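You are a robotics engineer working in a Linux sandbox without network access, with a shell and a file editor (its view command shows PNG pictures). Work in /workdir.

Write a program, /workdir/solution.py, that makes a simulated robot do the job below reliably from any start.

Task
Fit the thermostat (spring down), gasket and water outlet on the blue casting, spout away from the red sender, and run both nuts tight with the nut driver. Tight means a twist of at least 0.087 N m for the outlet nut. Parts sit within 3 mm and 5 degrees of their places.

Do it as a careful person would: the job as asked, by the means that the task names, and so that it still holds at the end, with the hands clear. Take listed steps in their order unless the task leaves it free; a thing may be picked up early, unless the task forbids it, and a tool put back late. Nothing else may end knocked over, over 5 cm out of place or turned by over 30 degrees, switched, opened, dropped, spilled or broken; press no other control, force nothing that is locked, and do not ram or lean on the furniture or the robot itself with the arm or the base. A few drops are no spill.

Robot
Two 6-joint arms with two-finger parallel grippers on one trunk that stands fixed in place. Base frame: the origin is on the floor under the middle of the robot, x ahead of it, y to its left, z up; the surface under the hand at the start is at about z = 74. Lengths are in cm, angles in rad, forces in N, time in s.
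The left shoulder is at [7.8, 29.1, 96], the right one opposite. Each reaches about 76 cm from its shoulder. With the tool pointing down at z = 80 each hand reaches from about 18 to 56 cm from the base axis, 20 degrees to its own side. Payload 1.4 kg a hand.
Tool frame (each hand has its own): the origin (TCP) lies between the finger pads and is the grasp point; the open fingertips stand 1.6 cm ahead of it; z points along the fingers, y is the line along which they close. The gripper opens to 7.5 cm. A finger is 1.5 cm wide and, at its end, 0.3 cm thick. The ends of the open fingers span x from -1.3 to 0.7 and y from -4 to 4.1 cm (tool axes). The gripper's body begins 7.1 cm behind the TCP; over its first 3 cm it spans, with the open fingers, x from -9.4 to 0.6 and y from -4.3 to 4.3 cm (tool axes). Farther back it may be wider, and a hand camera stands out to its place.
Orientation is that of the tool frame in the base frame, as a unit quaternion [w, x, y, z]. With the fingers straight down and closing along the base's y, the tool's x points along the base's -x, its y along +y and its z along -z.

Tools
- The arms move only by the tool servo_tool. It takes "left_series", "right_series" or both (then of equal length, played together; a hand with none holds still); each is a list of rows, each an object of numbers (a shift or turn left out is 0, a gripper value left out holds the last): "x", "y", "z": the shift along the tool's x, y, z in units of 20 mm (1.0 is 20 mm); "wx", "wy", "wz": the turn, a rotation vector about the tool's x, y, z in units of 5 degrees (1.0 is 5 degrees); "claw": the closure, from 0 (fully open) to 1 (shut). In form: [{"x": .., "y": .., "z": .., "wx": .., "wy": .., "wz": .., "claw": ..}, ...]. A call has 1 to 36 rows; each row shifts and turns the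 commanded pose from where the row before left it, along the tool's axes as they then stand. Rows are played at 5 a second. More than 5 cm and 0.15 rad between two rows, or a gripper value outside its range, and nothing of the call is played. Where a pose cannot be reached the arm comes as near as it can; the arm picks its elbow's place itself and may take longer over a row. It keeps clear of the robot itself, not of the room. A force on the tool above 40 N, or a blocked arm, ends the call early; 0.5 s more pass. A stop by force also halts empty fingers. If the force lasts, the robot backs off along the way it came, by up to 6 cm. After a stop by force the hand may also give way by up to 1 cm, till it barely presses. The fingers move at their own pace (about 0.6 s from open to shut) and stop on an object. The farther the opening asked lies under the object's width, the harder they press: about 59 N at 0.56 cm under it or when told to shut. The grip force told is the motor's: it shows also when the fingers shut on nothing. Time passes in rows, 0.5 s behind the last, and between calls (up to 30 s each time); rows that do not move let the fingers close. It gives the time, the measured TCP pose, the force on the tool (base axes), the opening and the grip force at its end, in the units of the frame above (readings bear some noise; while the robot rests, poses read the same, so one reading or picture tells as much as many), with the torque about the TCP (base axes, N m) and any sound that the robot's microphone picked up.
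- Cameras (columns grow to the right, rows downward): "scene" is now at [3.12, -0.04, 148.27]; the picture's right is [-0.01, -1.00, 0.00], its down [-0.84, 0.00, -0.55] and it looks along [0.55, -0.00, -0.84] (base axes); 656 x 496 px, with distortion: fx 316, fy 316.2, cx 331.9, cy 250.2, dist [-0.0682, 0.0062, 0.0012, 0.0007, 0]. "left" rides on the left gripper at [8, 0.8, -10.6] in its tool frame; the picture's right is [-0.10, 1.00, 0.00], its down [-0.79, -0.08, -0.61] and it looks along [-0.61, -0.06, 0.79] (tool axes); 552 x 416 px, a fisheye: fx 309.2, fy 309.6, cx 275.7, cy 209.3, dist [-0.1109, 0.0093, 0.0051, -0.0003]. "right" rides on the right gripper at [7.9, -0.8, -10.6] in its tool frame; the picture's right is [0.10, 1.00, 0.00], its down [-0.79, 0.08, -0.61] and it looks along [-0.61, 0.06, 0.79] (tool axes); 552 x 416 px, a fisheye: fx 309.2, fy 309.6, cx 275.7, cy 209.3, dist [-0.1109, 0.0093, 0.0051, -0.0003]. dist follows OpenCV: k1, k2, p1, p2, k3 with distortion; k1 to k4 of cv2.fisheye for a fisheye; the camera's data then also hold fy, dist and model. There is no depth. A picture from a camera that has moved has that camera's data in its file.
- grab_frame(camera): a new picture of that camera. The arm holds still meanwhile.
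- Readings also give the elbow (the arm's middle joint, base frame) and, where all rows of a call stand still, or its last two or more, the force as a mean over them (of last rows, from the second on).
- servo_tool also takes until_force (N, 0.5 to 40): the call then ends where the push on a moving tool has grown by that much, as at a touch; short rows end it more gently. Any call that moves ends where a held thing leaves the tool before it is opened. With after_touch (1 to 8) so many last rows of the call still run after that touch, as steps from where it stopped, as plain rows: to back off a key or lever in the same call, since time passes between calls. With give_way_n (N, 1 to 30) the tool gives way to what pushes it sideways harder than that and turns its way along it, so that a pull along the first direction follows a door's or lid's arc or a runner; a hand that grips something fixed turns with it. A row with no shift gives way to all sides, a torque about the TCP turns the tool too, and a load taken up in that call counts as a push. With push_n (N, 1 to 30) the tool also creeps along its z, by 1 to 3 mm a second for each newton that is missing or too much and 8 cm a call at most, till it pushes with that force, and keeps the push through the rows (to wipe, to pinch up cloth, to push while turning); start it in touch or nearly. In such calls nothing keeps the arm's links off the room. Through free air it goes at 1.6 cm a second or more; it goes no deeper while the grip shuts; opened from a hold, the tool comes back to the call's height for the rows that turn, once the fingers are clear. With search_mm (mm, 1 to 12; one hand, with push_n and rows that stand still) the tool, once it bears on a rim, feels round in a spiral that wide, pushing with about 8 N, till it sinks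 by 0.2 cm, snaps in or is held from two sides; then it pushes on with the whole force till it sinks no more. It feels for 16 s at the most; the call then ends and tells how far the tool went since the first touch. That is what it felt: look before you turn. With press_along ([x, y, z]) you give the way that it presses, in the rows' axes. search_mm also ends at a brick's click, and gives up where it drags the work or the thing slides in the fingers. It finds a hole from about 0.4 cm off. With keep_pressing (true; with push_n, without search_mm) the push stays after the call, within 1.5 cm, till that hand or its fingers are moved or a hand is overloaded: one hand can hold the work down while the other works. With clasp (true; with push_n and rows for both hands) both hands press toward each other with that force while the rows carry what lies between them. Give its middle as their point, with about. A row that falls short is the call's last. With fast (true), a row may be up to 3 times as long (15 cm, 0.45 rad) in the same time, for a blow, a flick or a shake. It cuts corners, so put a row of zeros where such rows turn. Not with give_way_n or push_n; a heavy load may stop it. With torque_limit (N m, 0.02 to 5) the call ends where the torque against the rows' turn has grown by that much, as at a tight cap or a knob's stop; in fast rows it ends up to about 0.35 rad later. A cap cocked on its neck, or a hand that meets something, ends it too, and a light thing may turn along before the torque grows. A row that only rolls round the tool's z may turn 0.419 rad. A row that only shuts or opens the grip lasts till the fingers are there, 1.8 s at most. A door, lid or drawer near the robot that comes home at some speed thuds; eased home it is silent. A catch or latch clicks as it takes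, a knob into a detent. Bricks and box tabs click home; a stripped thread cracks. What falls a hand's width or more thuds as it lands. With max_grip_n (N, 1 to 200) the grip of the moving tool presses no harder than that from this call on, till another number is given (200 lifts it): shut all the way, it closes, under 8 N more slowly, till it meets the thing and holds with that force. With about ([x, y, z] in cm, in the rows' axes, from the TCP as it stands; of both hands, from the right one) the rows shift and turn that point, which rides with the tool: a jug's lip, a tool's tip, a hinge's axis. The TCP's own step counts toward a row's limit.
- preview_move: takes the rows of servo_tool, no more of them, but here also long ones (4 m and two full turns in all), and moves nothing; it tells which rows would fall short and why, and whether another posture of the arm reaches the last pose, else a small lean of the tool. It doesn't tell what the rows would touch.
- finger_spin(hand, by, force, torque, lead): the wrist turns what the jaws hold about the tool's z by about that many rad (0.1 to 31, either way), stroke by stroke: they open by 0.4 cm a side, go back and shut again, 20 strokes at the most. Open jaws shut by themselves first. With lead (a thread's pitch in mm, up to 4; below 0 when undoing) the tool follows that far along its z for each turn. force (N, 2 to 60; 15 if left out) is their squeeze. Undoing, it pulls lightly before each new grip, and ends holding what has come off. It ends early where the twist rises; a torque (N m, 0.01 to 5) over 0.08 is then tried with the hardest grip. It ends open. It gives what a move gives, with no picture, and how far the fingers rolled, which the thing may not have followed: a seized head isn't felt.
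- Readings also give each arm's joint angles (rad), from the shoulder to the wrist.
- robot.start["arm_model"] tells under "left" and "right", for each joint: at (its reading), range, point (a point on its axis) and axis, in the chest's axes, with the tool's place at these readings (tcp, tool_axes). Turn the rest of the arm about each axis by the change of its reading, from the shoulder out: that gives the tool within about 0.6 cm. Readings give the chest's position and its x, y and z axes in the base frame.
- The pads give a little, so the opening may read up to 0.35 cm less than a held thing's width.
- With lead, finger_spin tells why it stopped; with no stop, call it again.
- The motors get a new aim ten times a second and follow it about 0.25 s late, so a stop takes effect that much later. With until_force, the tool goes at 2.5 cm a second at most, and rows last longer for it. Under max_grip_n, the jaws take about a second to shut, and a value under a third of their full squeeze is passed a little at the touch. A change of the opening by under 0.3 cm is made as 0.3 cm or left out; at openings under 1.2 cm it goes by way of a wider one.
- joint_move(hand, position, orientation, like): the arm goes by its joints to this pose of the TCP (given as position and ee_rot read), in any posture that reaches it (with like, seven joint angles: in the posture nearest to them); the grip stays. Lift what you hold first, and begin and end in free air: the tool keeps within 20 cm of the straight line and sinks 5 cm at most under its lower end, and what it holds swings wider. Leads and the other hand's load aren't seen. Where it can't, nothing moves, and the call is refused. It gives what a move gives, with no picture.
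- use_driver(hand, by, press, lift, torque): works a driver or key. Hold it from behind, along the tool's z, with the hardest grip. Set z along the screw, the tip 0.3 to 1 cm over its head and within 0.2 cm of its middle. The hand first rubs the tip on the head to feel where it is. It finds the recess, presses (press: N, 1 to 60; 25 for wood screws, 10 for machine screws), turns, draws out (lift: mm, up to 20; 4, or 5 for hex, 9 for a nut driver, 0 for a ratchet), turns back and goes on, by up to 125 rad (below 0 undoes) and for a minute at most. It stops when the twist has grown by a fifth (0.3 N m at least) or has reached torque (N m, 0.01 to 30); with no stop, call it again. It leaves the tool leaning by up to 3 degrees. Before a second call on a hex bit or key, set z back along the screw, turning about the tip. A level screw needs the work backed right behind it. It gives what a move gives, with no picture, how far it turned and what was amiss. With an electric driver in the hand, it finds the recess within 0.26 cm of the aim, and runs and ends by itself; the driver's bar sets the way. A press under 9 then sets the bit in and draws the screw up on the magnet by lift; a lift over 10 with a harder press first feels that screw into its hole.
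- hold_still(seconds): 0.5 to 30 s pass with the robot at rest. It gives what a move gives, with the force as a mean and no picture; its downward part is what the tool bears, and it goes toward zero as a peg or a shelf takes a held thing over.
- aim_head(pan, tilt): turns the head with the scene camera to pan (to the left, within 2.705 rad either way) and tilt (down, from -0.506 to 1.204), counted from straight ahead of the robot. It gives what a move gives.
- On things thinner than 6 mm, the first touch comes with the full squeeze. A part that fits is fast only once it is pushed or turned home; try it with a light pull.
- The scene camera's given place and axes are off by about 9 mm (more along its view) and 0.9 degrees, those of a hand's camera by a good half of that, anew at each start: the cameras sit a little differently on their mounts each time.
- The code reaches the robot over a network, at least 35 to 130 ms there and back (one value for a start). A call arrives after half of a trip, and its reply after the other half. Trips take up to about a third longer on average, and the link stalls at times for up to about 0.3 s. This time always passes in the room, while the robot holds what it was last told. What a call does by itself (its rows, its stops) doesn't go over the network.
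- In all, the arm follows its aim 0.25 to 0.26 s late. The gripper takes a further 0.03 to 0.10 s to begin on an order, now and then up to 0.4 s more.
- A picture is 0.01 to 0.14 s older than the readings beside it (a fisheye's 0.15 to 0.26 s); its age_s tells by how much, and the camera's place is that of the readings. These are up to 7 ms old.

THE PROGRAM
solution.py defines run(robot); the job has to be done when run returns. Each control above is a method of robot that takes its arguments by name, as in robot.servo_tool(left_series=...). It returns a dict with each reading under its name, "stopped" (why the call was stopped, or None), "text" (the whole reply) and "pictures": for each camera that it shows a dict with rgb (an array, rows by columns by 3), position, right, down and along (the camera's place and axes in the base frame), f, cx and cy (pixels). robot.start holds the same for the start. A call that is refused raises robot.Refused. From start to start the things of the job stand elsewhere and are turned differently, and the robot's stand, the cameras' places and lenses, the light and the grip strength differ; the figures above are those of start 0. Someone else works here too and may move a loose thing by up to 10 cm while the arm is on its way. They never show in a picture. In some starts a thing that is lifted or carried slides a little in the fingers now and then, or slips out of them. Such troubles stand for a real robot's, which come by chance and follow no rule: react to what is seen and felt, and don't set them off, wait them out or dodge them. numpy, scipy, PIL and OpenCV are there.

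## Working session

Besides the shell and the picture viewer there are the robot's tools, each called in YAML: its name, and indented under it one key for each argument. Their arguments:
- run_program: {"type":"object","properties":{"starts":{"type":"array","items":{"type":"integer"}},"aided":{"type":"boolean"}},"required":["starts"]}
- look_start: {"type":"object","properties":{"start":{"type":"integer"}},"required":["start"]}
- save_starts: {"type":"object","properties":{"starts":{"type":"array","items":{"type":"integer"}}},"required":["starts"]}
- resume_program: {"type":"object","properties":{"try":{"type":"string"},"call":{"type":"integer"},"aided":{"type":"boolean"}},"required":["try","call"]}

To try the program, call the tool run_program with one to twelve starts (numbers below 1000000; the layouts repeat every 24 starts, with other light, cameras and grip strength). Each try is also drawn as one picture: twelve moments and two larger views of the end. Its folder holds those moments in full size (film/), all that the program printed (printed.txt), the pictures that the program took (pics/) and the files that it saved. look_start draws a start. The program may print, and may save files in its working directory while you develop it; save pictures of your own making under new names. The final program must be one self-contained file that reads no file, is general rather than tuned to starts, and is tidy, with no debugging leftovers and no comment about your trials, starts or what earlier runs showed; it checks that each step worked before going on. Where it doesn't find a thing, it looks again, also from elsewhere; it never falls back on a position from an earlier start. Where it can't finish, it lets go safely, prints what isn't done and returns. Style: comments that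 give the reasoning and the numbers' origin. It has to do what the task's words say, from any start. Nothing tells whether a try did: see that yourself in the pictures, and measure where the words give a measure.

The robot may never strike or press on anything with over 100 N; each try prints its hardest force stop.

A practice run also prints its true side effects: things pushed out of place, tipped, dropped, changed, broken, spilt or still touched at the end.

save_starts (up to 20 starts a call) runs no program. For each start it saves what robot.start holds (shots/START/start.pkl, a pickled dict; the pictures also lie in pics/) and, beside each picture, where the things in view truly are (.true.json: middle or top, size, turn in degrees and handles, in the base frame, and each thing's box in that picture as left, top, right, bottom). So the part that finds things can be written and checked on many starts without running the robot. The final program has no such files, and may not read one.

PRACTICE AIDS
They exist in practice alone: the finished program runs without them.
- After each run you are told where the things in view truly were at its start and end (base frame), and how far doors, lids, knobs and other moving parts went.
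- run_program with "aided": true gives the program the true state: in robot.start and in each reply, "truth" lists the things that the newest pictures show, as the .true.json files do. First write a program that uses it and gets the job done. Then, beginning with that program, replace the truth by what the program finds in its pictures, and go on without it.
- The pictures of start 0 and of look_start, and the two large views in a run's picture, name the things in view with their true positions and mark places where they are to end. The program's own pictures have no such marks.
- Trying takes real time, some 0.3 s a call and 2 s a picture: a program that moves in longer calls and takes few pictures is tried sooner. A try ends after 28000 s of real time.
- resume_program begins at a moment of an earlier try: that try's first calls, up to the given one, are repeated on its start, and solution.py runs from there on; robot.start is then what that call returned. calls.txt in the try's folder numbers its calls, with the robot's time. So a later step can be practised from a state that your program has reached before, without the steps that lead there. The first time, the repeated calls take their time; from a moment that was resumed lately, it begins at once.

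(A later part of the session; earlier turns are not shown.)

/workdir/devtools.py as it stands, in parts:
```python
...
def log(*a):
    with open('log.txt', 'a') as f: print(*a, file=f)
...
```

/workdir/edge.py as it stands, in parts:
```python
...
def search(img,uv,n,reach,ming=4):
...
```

```bash
cd /workdir; cat devtools.py; for s in 24 25; do echo "=== $s"; awk '/^== 1/{p=1} p' runs/031_start$s/log.txt | cut -c1-200 | head -50; done
```

```text
# ---------------------------------------------------------------- DEV
import pickle, os, time
np.set_printoptions(precision=2, suppress=True, linewidth=170)
class Spy:
    def __init__(s, robot): s._r = robot; s.calls = 0; s.start = robot.start; s.truth = robot.start.get('truth'); s.Refused = robot.Refused; s.t = 0; s.tq = None
    def __getattr__(s, n):
        if n.startswith('_'): raise AttributeError(n)
        f = getattr(s._r, n)
        def g(**k):
            r = f(**k); s.calls += 1
            if 'pictures' in r and r['pictures'] and r.get('truth'): s.truth = r['truth']
            s.t = r.get('time_s', s.t)
            if s.tq is not None and n == 'servo_tool': s.tq.append(r)
            if r.get('stopped'): log(f'[{s.calls}] STOPPED', r['stopped'])
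            tail = r.get('text', '').split('head pan, tilt')[-1].split(']', 1)[-1].strip() if 'head pan, tilt' in r.get('text', '') else ''
            if n == 'servo_tool' and tail and 'mean' not in tail: log(f'[{s.calls}] TEXT', tail[:200])
            return r
        return g
class _P(pickle.Pickler):
    def persistent_id(s, o): return 'robot' if isinstance(o, Spy) else None
    def reducer_override(s, o):
        if isinstance(o, type) and o.__name__ in _MINE: return (eval, ('__import__("builtins")._cls["%s"]' % o.__name__,))
        return NotImplemented
_MINE = ('Hand', 'Bench', 'Thing', 'Shape', 'Estimate', 'Linkage', 'View', 'Fit', 'Job', 'Handling')
import builtins
builtins._cls = globals()
def dump(o, name):
    for h in getattr(o[0], 'hands', []): h.lens.rgb = np.broadcast_to(np.uint8(0), h.lens.rgb.shape)
    with open(name, 'wb') as f: _P(f).dump(o)
def undump(name, robot=None):
    class U(pickle.Unpickler):
        def persistent_load(s, p): return robot
    return U(open(name, 'rb')).load()
def checkpoint(b, name):
    dump((b, b.robot.calls, getattr(b.robot, 'origin', None)), f'ck_{name}.pkl')
def resume(robot, path):
    b, robot.calls, robot.origin = undump(path, robot)
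    for t, n in zip(b.things, make_things()):
        n.pose, n.fitted, n.tight = t.pose, t.fitted, t.tight; n.last = getattr(t, 'last', n.last); t.__dict__.update(n.__dict__)
    return b
def true(robot, name):
    return [(np.array(t['centre']) - robot.origin, t['yaw'], t['tilt']) for t in robot.truth if t['name'].endswith(name)]
def overlay(robot, v, items, name, centre=None, r=70):
    sc = 2 if centre is None else max(2, int(300 / r))
    im = cv2.resize((255 * (v.rgb[..., ::-1] / 255.) ** .75).astype(np.uint8), None, fx=sc, fy=sc, interpolation=cv2.INTER_CUBIC)
    for shape, t, others in items:
        e = v.edges_of(shape, t, others)
        if not len(e): continue
        uv, n = v.normals(e, t); o, s = v.steps(uv, n, e[:, 16], 2); ok = (s * np.exp(-.5 * (o / .7) ** 2)).max(1) > 0.2
        for u, k in zip(uv, ok): cv2.circle(im, tuple(int(a) for a in ((u + .5) * sc - .5) * 8), int(8 * max(.6, sc / 5)), (0, 255, 0) if k else (0, 0, 255), -1, cv2.LINE_AA, 3)
    if centre is not None:
        c = (v.pixels(centre) * sc).astype(int); r = int(r * sc); im = cv2.copyMakeBorder(im, r, r, r, r, 0); c = np.clip(c, 0, np.array(im.shape[1::-1]) - 2 * r); im = im[c[1]:c[1] + 2 * r, c[0]:c[0] + 2 * r]
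    cv2.imwrite(f'o_{robot.calls:03d}_{name}.png', im[::-1, ::-1] if v.fisheye else im)
def log(*a):
    with open('log.txt', 'a') as f: print(*a, file=f)
def truth_of(robot, t):
    if not robot.truth or getattr(robot, 'origin', None) is None: return ''
    n = {'thermostat': 'wax thermostat', 'outlet': 'water outlet', 'nut': 'outlet nut', 'nut driver': 'driver'}.get(t.name, t.name)
    c = true(robot, n)
    if not c: return ' true ?'
    if t.pose is not None: c = [min(c, key=lambda k: np.linalg.norm(k[0] - t.pose[:3, 3]))]
    return ' true ' + ' '.join('%s y%d t%d' % (k[0].round(1), wrap((k[1] + 90) * DEG) / DEG, k[2]) for k in c)
def ps(p): return 'None' if p is None else '%s y%.0f t%.1f' % (p[:3, 3], yaw_of(p) / DEG, tilt_of(p) / DEG)
_last = {}
def hook(cls, name, after=None, before=None):
    f = getattr(cls, name)
    def g(self, *a, **k):
        if before: before(self, *a, **k)
        t0 = time.process_time(); r = f(self, *a, **k); _last['cpu_' + name] = _last.get('cpu_' + name, 0) + time.process_time() - t0
        if after: after(self, r, *a, **k)
        return r
    setattr(cls, name, g)
def instrument():
    global locate
    loc = locate
    def locate(*a, **k):
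        f = loc(*a, **k); _last['fits'] = _last.get('fits', []) + [f]; return f
    def L(s, *a): log('[%d]' % s.robot.calls, *a)
    def looked(s, v, h):
        _last['view'] = v; _last['fits'] = []
        g = [t for t in s.robot.truth or [] if 'parts board' in t['name']]
        if not v.fit or v.fit.share < .6: L(s, '  POOR LOOK', h.side, v.fit and '%.2f %d' % (v.fit.share, v.fit.count))
        elif np.linalg.norm(h.pose[:3, 3] - _last['p'][:3, 3]) > .25: L(s, '  look jump', h.side, h.pose[:3, 3] - _last['p'][:3, 3], '%.2f' % v.fit.share)
    hook(Bench, 'look', looked, lambda s, h: _last.update(p=h.pose))
    def pic(s, t, tag):
        if t.pose is not None: overlay(s.robot, _last['view'], [(t.shape, t.pose, s.all_but(t))], tag + '_' + t.name.replace(' ', ''), t.pose[:3, 3], 40 if t.name == 'nut' else 140)
    def spotted(s, r, t, vs):
        L(s, ' spot', t.name, ps(t.pose), truth_of(s.robot, t))
        if len(vs) == 1: pic(s, t, 'spot')
    hook(Bench, 'spot', spotted)
    hook(Bench, 'find', None, lambda s, t: L(s, ' FIND', t.name))
    def planned(s, r, t, *a, **k):
        h, g, p, fin = r; T = t.pose @ g; i = abs(t.grasps - g).sum((1, 2)).argmin()
        L(s, ' plan', t.name, h.side, 'pen %.1f lean %.0f' % (t.penalty[i], np.arccos(-T[2, 2]) / DEG), 'q', (h.estimate.angles(T) / DEG).round(), '->', (h.estimate.angles(p @ g) / DEG).round(), 'goal' if fin else 'STOP ' + ps(p))
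    hook(Handling, 'plan', planned)
    hook(Handling, 'pick', lambda s, r, h, t, g: L(s, ' pick', t.name, r, h.opening))
    def seen(s, r, h, *a):
        s.loose(); L(s, '  held', ps(r), 'm', *['%.2f' % m for m in [f.merit for f in _last['fits'][:2]] + sorted(f.merit for f in _last['fits'][2:])[-1:]], 'dg', (inv(_last['g']) @ h.grip)[:3, 3], 'F', h.force, truth_of(s.robot, h.held)); pic(s, h.held, 'held')
    sh = Handling.see_held
    def see_held(s, h, *a):
        _last.update(g=h.grip)
        try: return sh(s, h, *a)
        finally:
            if h.held: seen(s, h.load, h)
    Handling.see_held = see_held
    hook(Handling, 'rub', lambda s, r, h, p, rad, f: L(s, ' rubbed', rad, f, ps(h.load)))
    hook(Handling, 'lift', lambda s, r, h, z: h.held is s.driver and L(s, ' lifted', ps(h.load), 'F', h.force))
    hook(Job, 'see_nut', lambda s, r, h, n, st: (L(s, ' see_nut', ps(n.pose), truth_of(s.robot, n)), pic(s, n, 'see')))
    hook(Job, 'hook_in', lambda s, r, *a: L(s, ' hook_in', r))
    c = Job.check
    def check(s, h, t):
        try: c(s, h, t)
        finally: f = (_last['fits'] or [Fit(np.eye(4), 0, 0, 0, 0, 0)])[-1]; L(s, ' check', t.name, ps(f.pose), 'm %.2f' % f.merit, truth_of(s.robot, t)); pic(s, t, 'check')
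    Job.check = check
    d = Job.drive
    def drive(s, h, end):
        s.robot.tq = []
        try: d(s, h, end)
        finally: L(s, ' drive', len(s.robot.tq), np.array([r[h.side + '_torque'][2] for r in s.robot.tq])[np.r_[0:4, -8:0] if len(s.robot.tq) > 8 else slice(None)], 'open', *np.percentile([r[h.side + '_opening'] for r in s.robot.tq], [0, 50, 100])); s.robot.tq = None
    Job.drive = drive
    def failed(s, *a): Exception.__init__(s, *a); log('  FAIL', *a)
    Failed.__init__ = failed
    hook(Bench, 'travel'); hook(Bench, 'costs')
import sys, traceback
def dev_run(robot, ck=None, first=0, last=99, prep=None):
    robot = Spy(robot); instrument(); t0 = time.time()
    if ck: job = resume(robot, ck)
    else:
        job = Job(robot); job.find_board()
        g = [t for t in robot.truth or [] if 'gasket' in t['name']]
        robot.origin = np.r_[np.array(g[0]['centre'][:2]) - [6.5, 22], 81] if g else None
        job.survey()
    name = ''
    try:
        if prep: prep(job)
        for i, (name, step) in list(enumerate(job.steps()))[first:last]:
            checkpoint(job, str(i)); log('==', i, name, 'call', robot.calls, 't=%.0f' % robot.t, 'real %.0f' % (time.time() - t0))
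            job.attempt(step)
        checkpoint(job, 'end')
        for h in job.hands * (last > 8): job.park(h)
        print('DONE')
    except Exception as e:
        log(traceback.format_exc()); print('FAILED', name, repr(e))
    log('real %.0f cpu %.0f' % (time.time() - t0, time.process_time()), {k: round(v) for k, v in _last.items() if k.startswith('cpu')})
    return job
=== 24
== 1 the gasket call 47 t=102 real 190
[47]  plan gasket left pen 0.0 lean 37 q [  9.  65. -38. -33. -33. -81.] -> [-18.  43.  -6. -59. -25. -49.] goal
[49]   POOR LOOK left 0.57 598
[49]  spot gasket [ 6.54 22.07 -4.61] y-0 t0.3  true [ 6.5 22.  -4.6] y0 t0
[49]  plan gasket left pen 0.0 lean 45 q [ 12.  66. -37. -34. -41. -82.] -> [-15.  41.   2. -70. -31. -49.] goal
[51]   POOR LOOK left 0.50 431
[59]   held [ 6.49 22.34 -0.34] y4 t2.0 m 0.78 0.76 dg [-0.07  0.11  0.15] F [-3.4 -1.  -2.3]  true [ 6.5 22.2 -0.4] y4 t1
[59]  pick gasket True 1.18
[61]   held [-0.06 -0.    3.61] y1 t0.3 m 0.75 0.76 dg [-0.    0.04  0.01] F [ 7.3 -1.8 -0.4]  true [ 0.  -0.1  3.6] y0 t1
[63]   held [0.02 0.01 2.04] y1 t0.2 m 0.72 0.74 dg [-0.01  0.02  0.01] F [-0.9  0.1  1.3]  true [ 0.1 -0.1  2. ] y0 t1
[65] STOPPED stopped in row 8 (left hand): the held thing left the tool; the commanded pose is now the measured one
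[65] TEXT stopped in row 8 (left hand): the held thing left the tool; the commanded pose is now the measured one
  FAIL the left arm was stopped: stopped in row 8 (left hand): the held thing left the tool; the commanded pose is now the measured one
[70]  FIND gasket
[72]  spot gasket [-1.83 -0.42  0.75] y166 t14.9  true [-1.7 -0.5  0.6] y-13 t16
[72]  plan gasket left pen 0.0 lean 22 q [-26.  40.  -2. -56.  -3. -62.] -> [-22.  50. -24. -40. -13. -50.] goal
[74]  spot gasket [-1.73 -0.35  0.72] y167 t15.6  true [-1.7 -0.5  0.6] y-13 t16
[74]  plan gasket left pen 0.0 lean 22 q [-27.  40.  -2. -56.  -3. -62.] -> [-22.  50. -24. -40. -13. -50.] goal
[82]  pick gasket False 2.3
[82]  plan gasket left pen 0.0 lean 22 q [-27.  40.  -2. -57.  -3. -62.] -> [-22.  50. -24. -39. -13. -50.] goal
[84]  spot gasket [-2.01 -2.01 -3.34] y-170 t17.1  true [-2.6  0.6  0.2] y11 t25
  FAIL the gasket can't be reached as it lies
[88]  FIND gasket
[90]  spot gasket [-2.72  0.61  0.31] y13 t22.2  true [-2.6  0.6  0.2] y11 t25
[90]  plan gasket left pen 0.0 lean 37 q [-23.  31.  21. -84. -10. -57.] -> [-20.  54. -30. -29. -17. -72.] goal
[92]  spot gasket [-2.71  0.67  0.26] y13 t23.8  true [-2.6  0.6  0.2] y11 t25
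[92]  plan gasket left pen 0.0 lean 38 q [-23.  31.  23. -87. -10. -57.] -> [-20.  54. -30. -29. -17. -72.] goal
[102]   held [-3.38  0.97  4.72] y23 t30.6 m 0.82 0.30 0.50 dg [-0.04  0.33  0.49] F [ 0.9 -0.3 -3.5]  true [-3.3  0.9  4.7] y20 t30
[102]  pick gasket True 1.25
  FAIL the gasket can't be laid down
  FAIL the gasket can't be laid down
  FAIL the gasket can't be laid down
  FAIL the gasket can't be laid down
  FAIL the gasket can't be laid down
Traceback (most recent call last):
  File "solution.py", line 1976, in dev_run
    job.attempt(step)
    ~~~~~~~~~~~^^^^^^
  File "solution.py", line 1824, in attempt
    return step(*args)
  File "solution.py", line 1633, in fit_gasket
    hand, goal = self.take(self.gasket, spun(shift(0, 0, 0.55), 180)[:, None])
                 ~~~~~~~~~^^^^^^^^^^^^^^^^^^^^^^^^^^^^^^^^^^^^^^^^^^^^^^^^^^^^
  File "solution.py", line 1438, in take
    self.put_aside(hand)
    ~~~~~~~~~~~~~~^^^^^^
  File "solution.py", line 1571, in put_aside
    raise Failed(f'the {hand.held.name} can\'t be laid down')
<run_path>.Failed: the gasket can't be laid down

=== 25
== 1 the gasket call 45 t=110 real 195
[45]  plan gasket left pen 0.0 lean 22 q [ -6.  50. -10. -50. -20. -65.] -> [-34.  46. -16. -50. -13. -37.] goal
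[48]  spot gasket [ 6.54 22.02 -4.62] y-1 t0.3  true [ 6.5 22.  -4.6] y0 t0
[48]  plan gasket left pen 0.0 lean 23 q [ -6.  50. -10. -50. -21. -66.] -> [-34.  46. -16. -50. -13. -37.] goal
[50]   POOR LOOK left 0.58 519
[55]   held [ 6.37 22.11 -0.33] y0 t0.4 m 0.91 0.91 dg [-0.05  0.13  0.09] F [ 4.5 -0.3 -1.6]  true [ 6.4 22.  -0.4] y0 t0
[55]  pick gasket True 1.34
[57]   held [-0.11  0.2   3.96] y0 t0.5 m 0.74 0.74 dg [-0.02  0.03  0.01] F [ 1.2 -0.1  1.8]  true [-0.1  0.1  3.9] y0 t1
[59]   held [-0.11  0.07  2.07] y0 t0.2 m 0.73 0.73 dg [-0.01 -0.    0.01] F [1.  0.  1.5]  true [0. 0. 2.] y0 t0
[62] STOPPED stopped in row 10 (left hand): the held thing left the tool; the commanded pose is now the measured one
[62] TEXT stopped in row 10 (left hand): the held thing left the tool; the commanded pose is now the measured one
  FAIL the left arm was stopped: stopped in row 10 (left hand): the held thing left the tool; the commanded pose is now the measured one
[67]  FIND gasket
[69]  spot gasket [-2.64 -0.32  0.31] y7 t23.6  true [-2.6 -0.4  0.2] y6 t24
[69]  plan gasket left pen 0.0 lean 38 q [-43.  34.  18. -89.   8. -30.] -> [-34.  47. -17. -49. -13. -37.] goal
[71]  spot gasket [-2.69 -0.28  0.27] y7 t23.9  true [-2.6 -0.4  0.2] y6 t24
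[71]  plan gasket left pen 0.0 lean 38 q [-44.  34.  18. -89.   9. -29.] -> [-34.  47. -17. -49. -13. -36.] goal
[81]  pick gasket False 2.3
[81]  plan gasket left pen 0.0 lean 38 q [-44.  34.  18. -89.   9. -29.] -> [-34.  47. -17. -49. -13. -36.] goal
[83]  spot gasket None  true [-4.9 -1.2 -2.3] y15 t59
[83]  FIND gasket
[85]  spot gasket None  true [-4.9 -1.2 -2.3] y15 t59
[88]  spot gasket [-4.7  -1.15 -2.46] y19 t54.5  true [-4.9 -1.2 -2.3] y15 t59
  FAIL the gasket can't be reached as it lies
[90]  FIND gasket
[92]  spot gasket [-4.84 -1.19 -2.42] y31 t27.3  true [-4.9 -1.2 -2.3] y15 t59
[92]  plan gasket right pen 0.0 lean 49 q [ 28.  43.   3. -63.  49.  67.] -> [ 38.  49. -21. -52.  12.  30.] goal
[94]  spot gasket None  true [-4.9 -1.2 -2.3] y15 t59
[94]  FIND gasket
[96]  spot gasket [-4.87 -1.14 -2.56] y33 t28.7  true [-4.9 -1.2 -2.3] y15 t59
[96]  plan gasket right pen 0.0 lean 51 q [ 27.  47.  -3. -55.  51.  71.] -> [ 39.  49. -21. -52.  12.  30.] goal
[98]  spot gasket None  true [-4.9 -1.2 -2.3] y15 t59
[98]  FIND gasket
[100]  spot gasket [-4.25 -1.33 -3.03] y25 t11.6  true [-4.9 -1.2 -2.3] y15 t59
[100]  plan gasket left pen 0.0 lean 18 q [-44.  52. -16. -51.   8.  -7.] -> [-34.  47. -17. -49. -13. -37.] goal
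[103]   POOR LOOK left 0.59 706
[103]  spot gasket None  true [-4.9 -1.2 -2.3] y15 t59
[103]  FIND gasket
[106]  spot gasket [-4.93 -1.24 -2.27] y19 t57.8  true [-4.9 -1.2 -2.3] y15 t59
[106]  plan gasket right pen 0.0 lean 68 q [  43.   38.   47. -158.    0.   63.] -> [ 31.  52. -25. -56.  19.  35.] goal
[108]  spot gasket [-4.93 -1.33 -2.28] y19 t58.8  true [-4.9 -1.2 -2.3] y15 t59
[108]  plan gasket right pen 0.0 lean 69 q [  44.   38.   48. -160.   -1.   64.] -> [ 31.  52. -25. -56.  18.  35.] goal
[118]  pick gasket False 2.3
[118]  plan gasket right pen 0.0 lean 69 q [  44.   38.   48. -160.   -1.   64.] -> [ 32.  52. -25. -56.  19.  35.] goal
[120]   look jump right [-0.23  0.06 -0.17] 0.68
[120]  spot gasket [-5.92 -1.41 -2.7 ] y24 t47.9  true [-5.8 -1.2 -2.7] y18 t48
[120]  plan gasket right pen 0.0 lean 56 q [  44.   32.   41. -134.    1.   64.] -> [ 31.  52. -25. -56.  18.  35.] goal
[130]   POOR LOOK right 0.58 639
[130]   held [-5.76 -1.5   1.62] y26 t55.1 m 0.84 0.84 dg [ 0.03  0.05 -0.08] F [ 3.   1.5 -2.8]  true [-5.6 -1.4  1.7] y20 t55
[130]  pick gasket True 1.27
```

```bash
cd /workdir; grep -n "stopped\|FAIL" runs/031_start*/log.txt | cut -c1-230 | grep -v "can't be\|out of the" | head -60; cat src/30_models.py
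```

```text
runs/031_start24/log.txt:32:[65] STOPPED stopped in row 8 (left hand): the held thing left the tool; the commanded pose is now the measured one
runs/031_start24/log.txt:33:[65] TEXT stopped in row 8 (left hand): the held thing left the tool; the commanded pose is now the measured one
runs/031_start24/log.txt:34:  FAIL the left arm was stopped: stopped in row 8 (left hand): the held thing left the tool; the commanded pose is now the measured one
runs/031_start25/log.txt:33:[62] STOPPED stopped in row 10 (left hand): the held thing left the tool; the commanded pose is now the measured one
runs/031_start25/log.txt:34:[62] TEXT stopped in row 10 (left hand): the held thing left the tool; the commanded pose is now the measured one
runs/031_start25/log.txt:35:  FAIL the left arm was stopped: stopped in row 10 (left hand): the held thing left the tool; the commanded pose is now the measured one
runs/031_start25/log.txt:77:[137] STOPPED stopped in row 7 (right hand): the held thing left the tool; the commanded pose is now the measured one
runs/031_start25/log.txt:78:[137] TEXT stopped in row 7 (right hand): the held thing left the tool; the commanded pose is now the measured one
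runs/031_start25/log.txt:79:  FAIL the right arm was stopped: stopped in row 7 (right hand): the held thing left the tool; the commanded pose is now the measured one
runs/031_start28/log.txt:26:[57] STOPPED stopped in row 4 (left hand): the held thing left the tool; the commanded pose is now the measured one
runs/031_start28/log.txt:27:[57] TEXT stopped in row 4 (left hand): the held thing left the tool; the commanded pose is now the measured one
runs/031_start28/log.txt:28:  FAIL the left arm was stopped: stopped in row 4 (left hand): the held thing left the tool; the commanded pose is now the measured one
runs/031_start28/log.txt:124:  FAIL the nut driver has slid in the fingers
runs/031_start30/log.txt:28:[66] STOPPED stopped in row 6 (left hand): the held thing left the tool; the commanded pose is now the measured one
runs/031_start30/log.txt:29:[66] TEXT stopped in row 6 (left hand): the held thing left the tool; the commanded pose is now the measured one
runs/031_start30/log.txt:30:  FAIL the left arm was stopped: stopped in row 6 (left hand): the held thing left the tool; the commanded pose is now the measured one
runs/031_start31/log.txt:221:  FAIL the nut driver has slid in the fingers
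runs/031_start31/log.txt:240:  FAIL the nut driver does not go into its holder
runs/031_start31/log.txt:259:  FAIL the nut driver does not go into its holder
runs/031_start32/log.txt:152:  FAIL the nut driver has slid in the fingers
runs/031_start32/log.txt:158:  FAIL the nut driver has slid in the fingers
runs/031_start33/log.txt:34:[67] STOPPED stopped in row 6 (left hand): the held thing left the tool; the commanded pose is now the measured one
runs/031_start33/log.txt:35:[67] TEXT stopped in row 6 (left hand): the held thing left the tool; the commanded pose is now the measured one
runs/031_start33/log.txt:36:  FAIL the left arm was stopped: stopped in row 6 (left hand): the held thing left the tool; the commanded pose is now the measured one
runs/031_start33/log.txt:42:[85] STOPPED stopped in row 5 (left hand): the held thing left the tool; the commanded pose is now the measured one
runs/031_start33/log.txt:43:[85] TEXT stopped in row 5 (left hand): the held thing left the tool; the commanded pose is now the measured one
runs/031_start33/log.txt:44:  FAIL the left arm was stopped: stopped in row 5 (left hand): the held thing left the tool; the commanded pose is now the measured one
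runs/031_start34/log.txt:79:  FAIL the nut driver has slid in the fingers
runs/031_start34/log.txt:83:  FAIL the nut driver has slid in the fingers
runs/031_start34/log.txt:88:  FAIL the nut driver has slid in the fingers
runs/031_start34/log.txt:96:  FAIL the nut driver has slid in the fingers
runs/031_start34/log.txt:146:  FAIL the nut driver has slid in the fingers
runs/031_start34/log.txt:150:  FAIL the nut driver has slid in the fingers
runs/031_start43/log.txt:113:  FAIL the nut driver has slid in the fingers
runs/031_start43/log.txt:117:  FAIL the nut driver has slid in the fingers
runs/031_start43/log.txt:129:  FAIL the nut driver has slid in the fingers
runs/031_start43/log.txt:135:  FAIL the nut driver has slid in the fingers
runs/031_start43/log.txt:139:  FAIL the nut driver has slid in the fingers
runs/031_start44/log.txt:54:[114] STOPPED stopped in row 2 (left hand): the held thing left the tool; the commanded pose is now the measured one
runs/031_start44/log.txt:55:[114] TEXT stopped in row 2 (left hand): the held thing left the tool; the commanded pose is now the measured one
runs/031_start44/log.txt:56:  FAIL the left arm was stopped: stopped in row 2 (left hand): the held thing left the tool; the commanded pose is now the measured one
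runs/031_start44/log.txt:60:[129] STOPPED stopped in row 1 (left hand): the held thing left the tool; the commanded pose is now the measured one
runs/031_start44/log.txt:61:[129] TEXT stopped in row 1 (left hand): the held thing left the tool; the commanded pose is now the measured one
runs/031_start44/log.txt:62:  FAIL the left arm was stopped: stopped in row 1 (left hand): the held thing left the tool; the commanded pose is now the measured one
runs/031_start44/log.txt:66:[144] STOPPED stopped in row 2 (left hand): the held thing left the tool; the commanded pose is now the measured one
runs/031_start44/log.txt:67:[144] TEXT stopped in row 2 (left hand): the held thing left the tool; the commanded pose is now the measured one
runs/031_start44/log.txt:68:  FAIL the left arm was stopped: stopped in row 2 (left hand): the held thing left the tool; the commanded pose is now the measured one
runs/031_start44/log.txt:72:[159] STOPPED stopped in row 1 (left hand): the held thing left the tool; the commanded pose is now the measured one
runs/031_start44/log.txt:73:[159] TEXT stopped in row 1 (left hand): the held thing left the tool; the commanded pose is now the measured one
runs/031_start44/log.txt:74:  FAIL the left arm was stopped: stopped in row 1 (left hand): the held thing left the tool; the commanded pose is now the measured one
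runs/031_start44/log.txt:185:  FAIL the nut driver has slid in the fingers
runs/031_start44/log.txt:252:  FAIL the nut driver has slid in the fingers


# ---------------------------------------------------------------- the things of the job
# All sizes are in cm and were measured by fitting these outlines to close pictures. The board's frame has
# its origin in the middle of the casting's face, x away from the red sender and y along the two studs.

TABLE, BOARD_TOP = -7.0, -5.5
FACE = 74 - TABLE          # the face's height in the base frame: the table is at about 74
STUD_Y, STUD_TOP = 4.6, 1.55
GASKET_THICK, FLANGE_THICK, NUT_HIGH = 0.15, 0.7, 0.88
HOLDER = np.array([-3.5, -29.0, -2.5])
SEAT = -0.2
NUT_STARTED = STUD_TOP + NUT_HIGH / 2 - 0.11      # a nut sinks 0.11 cm onto the stud's chamfer before the thread takes it
NUT_TIGHT = GASKET_THICK + FLANGE_THICK + NUT_HIGH / 2


def lozenge(z):
    return np.vstack([ring(3.7, z, 48), ring(1.2, z) + STUD_Y * Y, ring(1.2, z) - STUD_Y * Y])


def lozenge_line(z):
    points = lozenge(z)
    return points[ConvexHull(points[:, :2]).vertices]


def pillow(x, y, low, high, r):
    """A box with rounded edges."""
    ball = lathe([(r * np.cos(a), r * np.sin(a)) for a in np.radians([-90, -50, -15, 15, 50, 90])], 8, np.pi / 8)
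    return (box((r - x, x - r), (r - y, y - r), (low + r, high - r))[:, None] + ball).reshape(-1, 3)


def make_board():
    s = Shape(0.3).solid(box((-10, 20), (-34, 34), (TABLE, BOARD_TOP)), WOOD, True, 0.8)
    s.line(box((-9.55, -7.9), (-8.5, 8.5), [BOARD_TOP])[[0, 2, 3, 1]], Z, DARK)             # the label
    for side in (-1, 1):                                                                  # cleats, rails, pegs
        s.solid(box((side * 4.6, side * 5.75), (-5.6, 5.6), (BOARD_TOP, -4.9)), BROWN, True)
        s.solid(box((-2.7, 2.7), (side * 8.1, side * 9.27), (BOARD_TOP, -4.9)), BROWN, True)
        s.solid(box((2.5, 10.5), (22 + side * 2.15, 22 + side * 2.65), (BOARD_TOP, -4.7)), BROWN, True)
        s.solid(lathe([(0.3, BOARD_TOP), (0.3, -5.0)], 8) + [-4.7, -17.5 + 2.5 * side, 0])
    for middle, half, hole in ((np.array([-3.5, 19, -2.7]), 2.6, 1.9), (HOLDER, 2.0, 0.86)):  # two blocks with holes
        s.solid(box((-half, half), (-half, half), (BOARD_TOP - middle[2], 0)) + middle, BROWN, True)
        s.line(ring(hole) + middle, Z, ANY)
    return s


def make_casting(bare):
    s = Shape(0.2).solid(pillow(4.5, 8.0, BOARD_TOP, -4.35, 0.3), BLUE, step=0.3)
    s.solid(pillow(3.9, 6.87, BOARD_TOP, -3.0, 0.5), ANY, step=0.3)
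    for profile, n, paint in (([(0.95, 3.5), (0.95, 4.6)], 6, BRASS), ([(0.7, 4.6), (0.7, 5.85)], 16, RED)):
        s.solid(apply(turn(Y, -np.pi / 2), lathe(profile, n, np.pi / 6)) - 2.0 * Z, paint)  # the sender
    s.solid(apply(turn(X, -np.pi / 2), lathe([(0.8, 5.6), (0.8, 9.9)], 16)) - 2.05 * Z, BRASS)
    s.solid(np.vstack([lozenge(-3.2), lozenge(0)]), ANY, True)
    if bare:
        s.line(ring(2.8, 0, 48), Z, BLUE).line(ring(1.85, SEAT, 48), Z, ANY)
    for side in (-1, 1):
        s.solid(lathe([(0.29, 0), (0.28, 1.47), (0.2, STUD_TOP)], 12) + side * STUD_Y * Y, ANY, step=0.1)
    return s


def make_thermostat():
    """The origin is in the underside of the flange; the spring hangs below."""
    s = Shape(0.1).solid(lathe([(1.27, -2.2), (1.27, 0)]), ANY)
    s.solid(lathe([(0.5, -2.5), (1.8, 0)]))
    s.solid(lathe([(2.66, 0), (2.69, 0.14)], 48), BRASS)
    s.solid(lathe([(1.55, 0.14), (1.55, 1.06)], 32), ANY, True)
    return s.solid(lathe([(1.0, 1.06), (0.5, 1.8)], 8))


def make_gasket():
    s = Shape(0.12)
    for part in np.array_split(np.arange(48), 8):
        a = np.r_[part, part[-1] + 1] * np.pi / 24
        rays = np.c_[np.cos(a), np.sin(a), 0 * a]
        planes = ConvexHull(lozenge(0)[:, :2]).equations
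        outer = 1 / (rays[:, :2] @ planes[:, :2].T / -planes[:, 2]).max(1)
        flat = np.vstack([rays * 2.55, rays * outer[:, None] * 0.97])
        s.solid(np.vstack([flat + 0.05 * Z, flat + 0.1 * Z]))
    s.line(lozenge_line(GASKET_THICK / 2), Z, GREEN).line(ring(2.36, GASKET_THICK / 2, 48), Z, GREEN, flip=True)
    for side in (-1, 1):
        s.line(ring(0.33, GASKET_THICK / 2, 16) + side * STUD_Y * Y, Z, GREEN, flip=True)
    return s


def make_outlet():
    """The origin is in the underside of the flange; the spout points along x."""
    s = Shape(0.15).solid(np.vstack([lozenge(0), lozenge(FLANGE_THICK)]), GREY, True)
    for side in (-1, 1):
        s.line(ring(0.35, FLANGE_THICK, 16) + side * STUD_Y * Y, Z, ANY)
    s.solid(lathe([(2.61, FLANGE_THICK), (2.61, 2.45), (2.36, 3.2), (1.9, 3.6), (1.0, 3.95)], 32), ANY)
    spout = shift(0.8, 0, 3.55) @ turn(Y, 1.08)
    s.solid(apply(spout, lathe([(1.47, 0), (1.47, 5.5)])), GREY)
    return s.solid(apply(spout, lathe([(1.47, 4.75), (1.63, 5.08), (1.47, 5.54)])), GREY)


def make_nut():
    """The origin is in its middle; two flats face along y."""
    s = Shape(0.06).solid(lathe([(0.585, -NUT_HIGH / 2), (0.585, NUT_HIGH / 2)], 6), BRASS, True)
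    return s.line(ring(0.32, NUT_HIGH / 2, 16), Z, ANY).line(ring(0.32, -NUT_HIGH / 2, 16), -Z, ANY)


def make_driver():
    """The origin is in the mouth of the socket. The socket's flats and the handle's best grip face along y."""
    s = Shape(0.12).solid(lathe([(0.77, 0), (0.77, 1.86), (0.43, 2.25)]), ANY)
    s.solid(lathe([(0.43, 2.0), (0.43, 4.1)], 12), ANY)
    return s.solid(lathe([(0.87, 3.98), (1.64, 4.74), (1.64, 9.23), (1.22, 9.83)], 6, np.pi / 6), BRASS)


# A finger is a wedge with a flat front at x = 0.72: its thickness and its rear edge along the tool's z.
FINGER_Z = np.array([1.6, 0.6, -0.4, -1.4, -2.4, -3.4, -4.4, -5.4, -6.2])
FINGER_THICK = np.array([0.28, 0.4, 0.56, 0.75, 1.16, 1.57, 1.99, 2.4, 2.49])
FINGER_BACK = np.array([-0.75, -1.43, -2.23, -2.86, -3.5, -4.17, -4.88, -6.1, -8.0])


def make_fingers(opening):
    """Both fingers in the tool's frame. Only the edges that the hand's own camera sees well are noted."""
    s = Shape(0.1)
    for side in (-1, 1):
        outer = np.c_[np.full(9, 0.72), side * (opening / 2 + FINGER_THICK), FINGER_Z]
        inner = np.c_[np.full(9, 0.72), np.full(9, side * (opening / 2 + 0.08)), FINGER_Z]
        rear = np.c_[FINGER_BACK, inner[:, 1], FINGER_Z]
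        for part in (slice(0, 4), slice(3, 9)):
            s.solid(np.vstack([outer[part], inner[part], rear[part], rear[part] + side * 0.2 * Y]))
        for line in (outer, rear[:7], np.array([inner[0], rear[0]]), np.array([outer[0], inner[0]])):
            s.line(line, unit([0.6, 0, -0.8]), ANY, closed=False)
    return s


def make_palm():
    return Shape().solid(box((-9.4, 0.9), (-6.5, 6.5), (-10.0, -6.3)))


BOARD, CASTING, BARE_CASTING = make_board(), make_casting(False), make_casting(True)
THERMOSTAT, GASKET, OUTLET, NUT, DRIVER = make_thermostat(), make_gasket(), make_outlet(), make_nut(), make_driver()
PALM = make_palm()
BARE_WOOD = box(np.arange(-7, 19), np.arange(-32, 33, 2), [BOARD_TOP + 0.05])
```

```bash
cd /workdir; for d in runs/029_* runs/030_* runs/031_*; do echo "== $d $(awk '/^== 1/{p=1} /^== 2/{p=0} p' $d/log.txt | grep -c STOPPED)"; awk '/^== 1/{p=1} /^== 2/{p=0} p' $d/log.txt | grep -B1 "STOPPED\|rubbed" | grep -v "^--" | cut -c1-135 | head -4; done 2>/dev/null | head -150
```

```text
== runs/029_start2 0
== runs/030_start0 0
[65]   held [-0.02  0.03  2.15] y0 t0.4 m 0.66 0.66 dg [-0.    0.01 -0.01] F [-1.9  0.4  1.8]  true [ 0.1 -0.1  2.1] y0 t1
[69]  rubbed 0.2 1.5 [-0.15  0.17  0.37] y0 t0.4
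== runs/030_start1 0
[63]   held [-0.    0.03  2.  ] y0 t0.3 m 0.74 0.75 dg [-0.02  0.01  0.02] F [ 3.  -1.8  1.8]  true [0. 0. 2.] y0 t1
[67]  rubbed 0.2 1.5 [0.01 0.13 0.47] y0 t0.3
== runs/030_start17 0
[63]   held [ 0.   -0.08  2.09] y-0 t0.5 m 0.83 0.83 dg [-0.01 -0.   -0.  ] F [ 0.9 -0.3  2.3]  true [ 0.1 -0.2  2. ] y0 t1
[67]  rubbed 0.2 1.5 [-0.07  0.05  0.46] y0 t0.2
== runs/030_start18 0
[64]   held [-0.12  0.02  2.08] y0 t0.3 m 0.67 0.68 dg [-0.01 -0.    0.01] F [-2.   1.   1.3]  true [-0.1 -0.1  2. ] y0 t0
[68]  rubbed 0.2 1.5 [-0.13  0.02  0.29] y-0 t0.1
== runs/030_start19 0
[63]   held [-0.05 -0.15  1.98] y-0 t0.2 m 0.83 0.85 dg [-0.   -0.   -0.01] F [-7.8  2.4 -0.4]  true [ 0.  -0.2  2. ] y0 t0
[67]  rubbed 0.2 1.5 [-0.11  0.1   0.31] y0 t0.2
== runs/030_start20 1
[51]   POOR LOOK left 0.53 521
[58] STOPPED stopped in row 5 (left hand): the held thing left the tool; the commanded pose is now the measured one
[81]   held [-0.01  0.01  2.07] y0 t0.3 m 0.77 0.77 dg [ 0.01  0.   -0.01] F [-0.1  0.7  1.9]  true [ 0.1 -0.1  2. ] y0 t1
[85]  rubbed 0.2 1.5 [-0.15  0.15  0.5 ] y0 t0.4
== runs/030_start21 0
[63]   held [0.07 0.09 2.04] y0 t0.3 m 0.89 0.90 dg [-0.  0.  0.] F [-0.7  0.2  2.6]  true [0.1 0.  2. ] y0 t1
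[67]  rubbed 0.2 1.5 [-0.06  0.16  0.38] y0 t0.4
== runs/030_start23 0
[62]   held [-0.18 -0.25  2.09] y0 t0.2 m 0.87 0.88 dg [-0.01  0.    0.  ] F [-0.4  0.1  2.1]  true [-0.1 -0.4  2. ] y0 t0
[66]  rubbed 0.2 1.5 [-0.17 -0.04  0.53] y-0 t0.3
== runs/030_start3 0
[63]   held [-0.05  0.24  2.27] y0 t0.4 m 0.85 0.85 dg [-0.01  0.01  0.  ] F [ 0.4 -0.3  0.9]  true [0.  0.1 2.2] y0 t1
[67]  rubbed 0.2 1.5 [-0.02  0.21  0.41] y0 t0.5
== runs/030_start4 1
[72]   held [-0.05 -0.21  2.36] y0 t0.1 m 0.74 0.74 dg [-0.    0.01  0.  ] F [ 1.  -1.   1.5]  true [ 0.  -0.3  2.3] y0 t1
[75] STOPPED stopped in row 8 (left hand): the held thing left the tool; the commanded pose is now the measured one
== runs/030_start5 1
[48]  plan gasket left pen 0.0 lean 15 q [ -1.  50. -12. -46. -15. -68.] -> [-31.  44. -14. -44. -10. -38.] goal
[57] STOPPED stopped in row 6 (left hand): the held thing left the tool; the commanded pose is now the measured one
[77]   held [-0.06  0.11  2.22] y0 t0.4 m 0.89 0.89 dg [-0.01  0.01  0.01] F [-4.4  3.3  0.4]  true [0.  0.  2.2] y0 t0
[81]  rubbed 0.2 1.5 [0.01 0.04 0.54] y0 t0.3
== runs/030_start9 0
[63]   held [-0.09 -0.08  2.08] y0 t0.1 m 0.90 0.91 dg [-0.  0.  0.] F [-2.4  1.6  1.5]  true [-0.1 -0.1  2. ] y0 t1
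[67]  rubbed 0.2 1.5 [-0.11  0.07  0.4 ] y-0 t0.4
== runs/031_start24 1
[63]   held [0.02 0.01 2.04] y1 t0.2 m 0.72 0.74 dg [-0.01  0.02  0.01] F [-0.9  0.1  1.3]  true [ 0.1 -0.1  2. ] y0 t1
[65] STOPPED stopped in row 8 (left hand): the held thing left the tool; the commanded pose is now the measured one
== runs/031_start25 2
[59]   held [-0.11  0.07  2.07] y0 t0.2 m 0.73 0.73 dg [-0.01 -0.    0.01] F [1.  0.  1.5]  true [0. 0. 2.] y0 t0
[62] STOPPED stopped in row 10 (left hand): the held thing left the tool; the commanded pose is now the measured one
[134]   held [-0.1  -0.08  2.33] y-0 t4.1 m 0.85 0.86 dg [-0.01  0.01 -0.  ] F [-2.7 -1.6  1.3]  true [ 0.1 -0.1  2.4] y0 t4
[137] STOPPED stopped in row 7 (right hand): the held thing left the tool; the commanded pose is now the measured one
== runs/031_start27 0
[65]   held [-0.07 -0.07  2.1 ] y0 t0.3 m 0.92 0.93 dg [-0.    0.01  0.  ] F [0.  0.4 2.9]  true [ 0.  -0.2  2.1] y0 t1
[69]  rubbed 0.2 1.5 [-0.13  0.15  0.38] y0 t0.6
== runs/031_start28 1
[49]  plan gasket left pen 0.0 lean 30 q [  9.  63. -35. -35. -31. -78.] -> [-18.  43.  -8. -55. -24. -48.] goal
[57] STOPPED stopped in row 4 (left hand): the held thing left the tool; the commanded pose is now the measured one
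[78]   held [0.01 0.14 2.07] y0 t0.1 m 0.84 0.85 dg [-0.01  0.01  0.  ] F [-6.3  1.3  0. ]  true [0.1 0.  2.1] y0 t1
[82]  rubbed 0.2 1.5 [-0.2   0.02  0.38] y0 t0.6
== runs/031_start30 1
[63]   held [0.   0.03 1.99] y0 t0.2 m 0.85 0.84 dg [-0.01 -0.    0.01] F [-1.4  0.3  1.8]  true [0.1 0.  2. ] y0 t1
[66] STOPPED stopped in row 6 (left hand): the held thing left the tool; the commanded pose is now the measured one
[87]   held [0.16 0.01 2.19] y0 t0.3 m 0.87 0.90 dg [-0.01  0.02 -0.01] F [-6.3  4.1 -0.2]  true [ 0.2 -0.1  2.2] y0 t0
[91]  rubbed 0.2 1.5 [-0.11  0.2   0.38] y0 t0.4
== runs/031_start31 0
[60]   held [-0.04 -0.06  2.13] y-0 t0.3 m 0.78 0.79 dg [-0.01  0.01 -0.01] F [-0.1  0.6  2.4]  true [ 0.  -0.2  2.1] y0 t1
[64]  rubbed 0.2 1.5 [-0.11 -0.    0.46] y-0 t0.4
== runs/031_start32 0
[81]   held [-0.06  0.26  2.11] y-0 t0.5 m 0.94 0.94 dg [-0. -0.  0.] F [-5.8  3.3  0.3]  true [0.  0.2 2.1] y0 t1
[85]  rubbed 0.2 1.5 [-0.08  0.05  0.57] y-0 t0.5
== runs/031_start33 2
[58]  plan gasket left pen 0.0 lean 23 q [ -6.  52. -14. -47. -19. -66.] -> [-34.  49. -20. -45. -12. -37.] goal
[67] STOPPED stopped in row 6 (left hand): the held thing left the tool; the commanded pose is now the measured one
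[76]  plan gasket left pen 0.0 lean 23 q [ -6.  51. -11. -51. -18. -58.] -> [-34.  49. -20. -45. -12. -37.] goal
[85] STOPPED stopped in row 5 (left hand): the held thing left the tool; the commanded pose is now the measured one
== runs/031_start34 0
[63]   held [-0.07 -0.01  1.86] y-0 t0.3 m 0.83 0.84 dg [-0.  0. -0.] F [ 4.4 -1.7 -0.5]  true [-0.1 -0.1  1.9] y0 t0
[67]  rubbed 0.2 1.5 [-0.19  0.04  0.49] y0 t0.2
== runs/031_start43 0
[62]   held [-0.05  0.09  1.91] y0 t0.6 m 0.88 0.88 dg [-0.01  0.    0.01] F [-2.9  1.3  1.6]  true [0.  0.  1.9] y0 t1
[66]  rubbed 0.2 1.5 [-0.03 -0.01  0.52] y0 t0.3
== runs/031_start44 0
[65]   held [-0.07  0.1   2.24] y-0 t0.3 m 0.77 0.77 dg [-0.  0. -0.] F [-1.5  0.2  1.8]  true [0.  0.  2.3] y0 t1
[69]  rubbed 0.2 1.5 [-0.07  0.12  0.43] y-0 t0.3
== runs/031_start45 0
[68]   held [-0.05  0.06  2.17] y0 t0.1 m 0.89 0.90 dg [-0.01  0.01  0.01] F [-0.9 -0.4  0.9]  true [0.  0.  2.1] y0 t0
[71]  rubbed 0.2 1.5 [-0.03  0.12  0.52] y0 t0.5
```

```bash
cd /workdir; cat > an1.py <<'E'
import re,glob,numpy as np
def w(a,p=60): return (a+p/2)%p-p/2
for d in sorted(glob.glob('runs/031_start*')):
    L=open(d+'/log.txt').read().split('\n')
    i0=[i for i,l in enumerate(L) if 'plan nut driver' in l]
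    if not i0: continue
    out=[];ne=[]
    for l in L[i0[0]:]:
        m=re.search(r'pick nut driver (\w+) ([\d.]+)',l)
        if m: out.append('<%s>'%m[2])
        m=re.search(r'held \[.*?\] y(-?\d+) t([\d.]+).*true \[.*?\] y(-?\d+) t(\d+)',l)
        if m and float(m[2])<6: out.append('%d'%w(int(m[1])-int(m[3])))
        m=re.search(r'see_nut \[.*?\] y(-?\d+) .*true \[.*?\] y(-?\d+)',l)
        if m: ne.append(w(int(m[1])-int(m[2])))
    print(d[-7:],' '.join(out[:40])); print('     nut',*['%d'%a for a in ne])
E
python an1.py; sed -n '/^def locate/,/^def /p;/^def fit_edges/,/^def /p' src/20_vision.py
```

```text
start27 -16 <2.98> -13 -10 -9 0 2 2 2 2 2 4 <3.04> <3.1> <3.1> 2 0 0 0 0 <3.1> 0 0
     nut -5 7 6 1 3 3 2 5 0 1
start28 3 <2.7> 1 2 1 3
     nut 3 1 2
start30 -7 <2.79> -4 -3 -2 -2 0 0 1 1 1 -1 1 1 1 1 1 -1 -1 -1 -1 -1 -1 0
     nut 1 -9 -7 -7 -1 4 0 -1 0 3
start31 -5 <2.81> -3 -2 0 0 0 -1 -1 -1 0 0 0 0 -1 -1 -1 -1 -1 -1 -1 -1 -1 -1 0 1 1 1 1 1 1 1 1
     nut -9 -6 -3 -4 -2 -1 -5 3 2 5
start32 7 <2.81> 5 3 3 4 3 3 4
     nut -2 -2 4 4 4 0 1 -1
start33 -14 <2.95> -11 3 2 2 3 3 3 1 2 1 0 0 0 0 0 0 -2 -2 -2 -2 -2
     nut -4 -6 -16 -14 -11 -2 0 -4 0 0
start34 6 <2.71> 6 1 1 2 3 1 2 2 1 1 2 2 2
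     nut 1 -1 0 0 -25 -1 4 4 2 4
start43 3 <2.71> 4 2 2 3 <3.1> -1 0 0
     nut -1 0 0 -1 4 3
start44 -3 <2.72> 0 0 0 0 1 1 0 0 0 1 1 -1 -1 1 0 0 0 0 1 -1
     nut 4 3 -2 7 6 -3 0 4 4 -4
start45 -15 <2.96> -13 -11 -11 -9 -7 -7 -1 0 1 1 1 1 1 1 1 1 1 2 2 2
     nut 0 2 2 2 2 0 1 1 -2 0
def fit_edges(shape, guess, views, prior, others=None, start=None, widest=6.0, weigh=None):
    """Slide a shape's edges onto the pictures' edges. The pose is guess @ screw(x), with x ~ N(0, prior)."""
    prior = covariance(prior)
    stiff = np.linalg.inv(prior)
    x = np.zeros(6) if start is None else np.array(start, float)
    cov, share, count, painted = prior, 0.0, 0, []
    reaches = [r for r in (14, 9, 6, 4, 3, 2) if r <= widest] + [2, 1.5]
    for k, reach in enumerate(reaches):
        t = guess @ screw(x)
        if k in (0, len(reaches) - 3):
            edges = [v.edges_of(shape, t, others) for v in views]
        nudged = [guess @ screw(x + 1e-4 * d) for d in np.eye(6)]
        jac, offsets, strengths, weights, painted = [], [], [], [], []
        for v, e in zip(views, edges):
            if len(e):
                uv, normal = v.normals(e, t)
                jac.append(np.stack([((v.pixels(apply(n, e[:, :3])) - uv) * normal).sum(1) * 1e4 for n in nudged], 1))
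                offset, strength = v.steps(uv, normal, e[:, 16], reach)
                offsets.append(offset)
                strengths.append(strength)
                weights.append(np.ones(len(e)) if weigh is None else weigh(e))
                if k == len(reaches) - 1:
                    for paint in set(e[:, 16]) - {ANY}:
                        inside = np.array([uv - 1.5 * normal, uv - 3 * normal])[:, e[:, 16] == paint]
                        painted += list(sample(v.paint(int(paint)), inside).max(0))
        if not jac:
            break
        jac, offsets, strengths, weights = (np.concatenate(a) for a in (jac, offsets, strengths, weights))
        dx = np.zeros(6)
        for width in np.geomspace(0.6 * reach, max(0.3 * reach, 0.55), 4):
            # Each edge point is shared among its candidate steps and the chance that none is right.
            match = strengths * np.exp(-0.5 * ((offsets - (jac @ dx)[:, None]) / width) ** 2)
            total = match.sum(1)
            aim = (match * offsets).sum(1) / (total + 1e-9)
            # Neighbouring points err alike, so each counts as a reading with an error of 1.2 px.
            w = weights * total / (total + 0.15) / max(1.2, width) ** 2
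            info = jac.T @ (jac * w[:, None])
            cov = np.linalg.inv(info + stiff)
            dx = cov @ (jac.T @ (w * aim) - stiff @ x)
        x = x + dx
        met = (strengths * np.exp(-0.5 * ((offsets - (jac @ dx)[:, None]) / 0.7) ** 2)).max(1)
        share, count = np.average(ramp(met, 0.05, 0.45), weights=weights + 1e-9), len(met)
    return Fit(guess @ screw(x), x, cov, share, count, np.mean(painted) if painted else 1.0)


def search_paint(shape, guess, views, prior, others=None):
def locate(shape, guess, views, prior, others=None, weigh=None, draws=6):
    """Fit edges from several beginnings, since parallel edges a few pixels apart can trap a single fit."""
    prior = covariance(prior)
    starts = [None, search_paint(shape, guess, views, prior, others)[0]]
    starts += list(np.random.default_rng(1).multivariate_normal(np.zeros(6), prior, draws))
    fits = [fit_edges(shape, guess, views, prior, others, x, 4, weigh) for x in starts]
    most = max(f.count for f in fits)
    return max(fits, key=lambda f: f.share * min(f.count, 0.8 * most) - 0.3 * f.x @ np.linalg.solve(prior, f.x))


def sweep(shape, guess, view, paint, reach):
```

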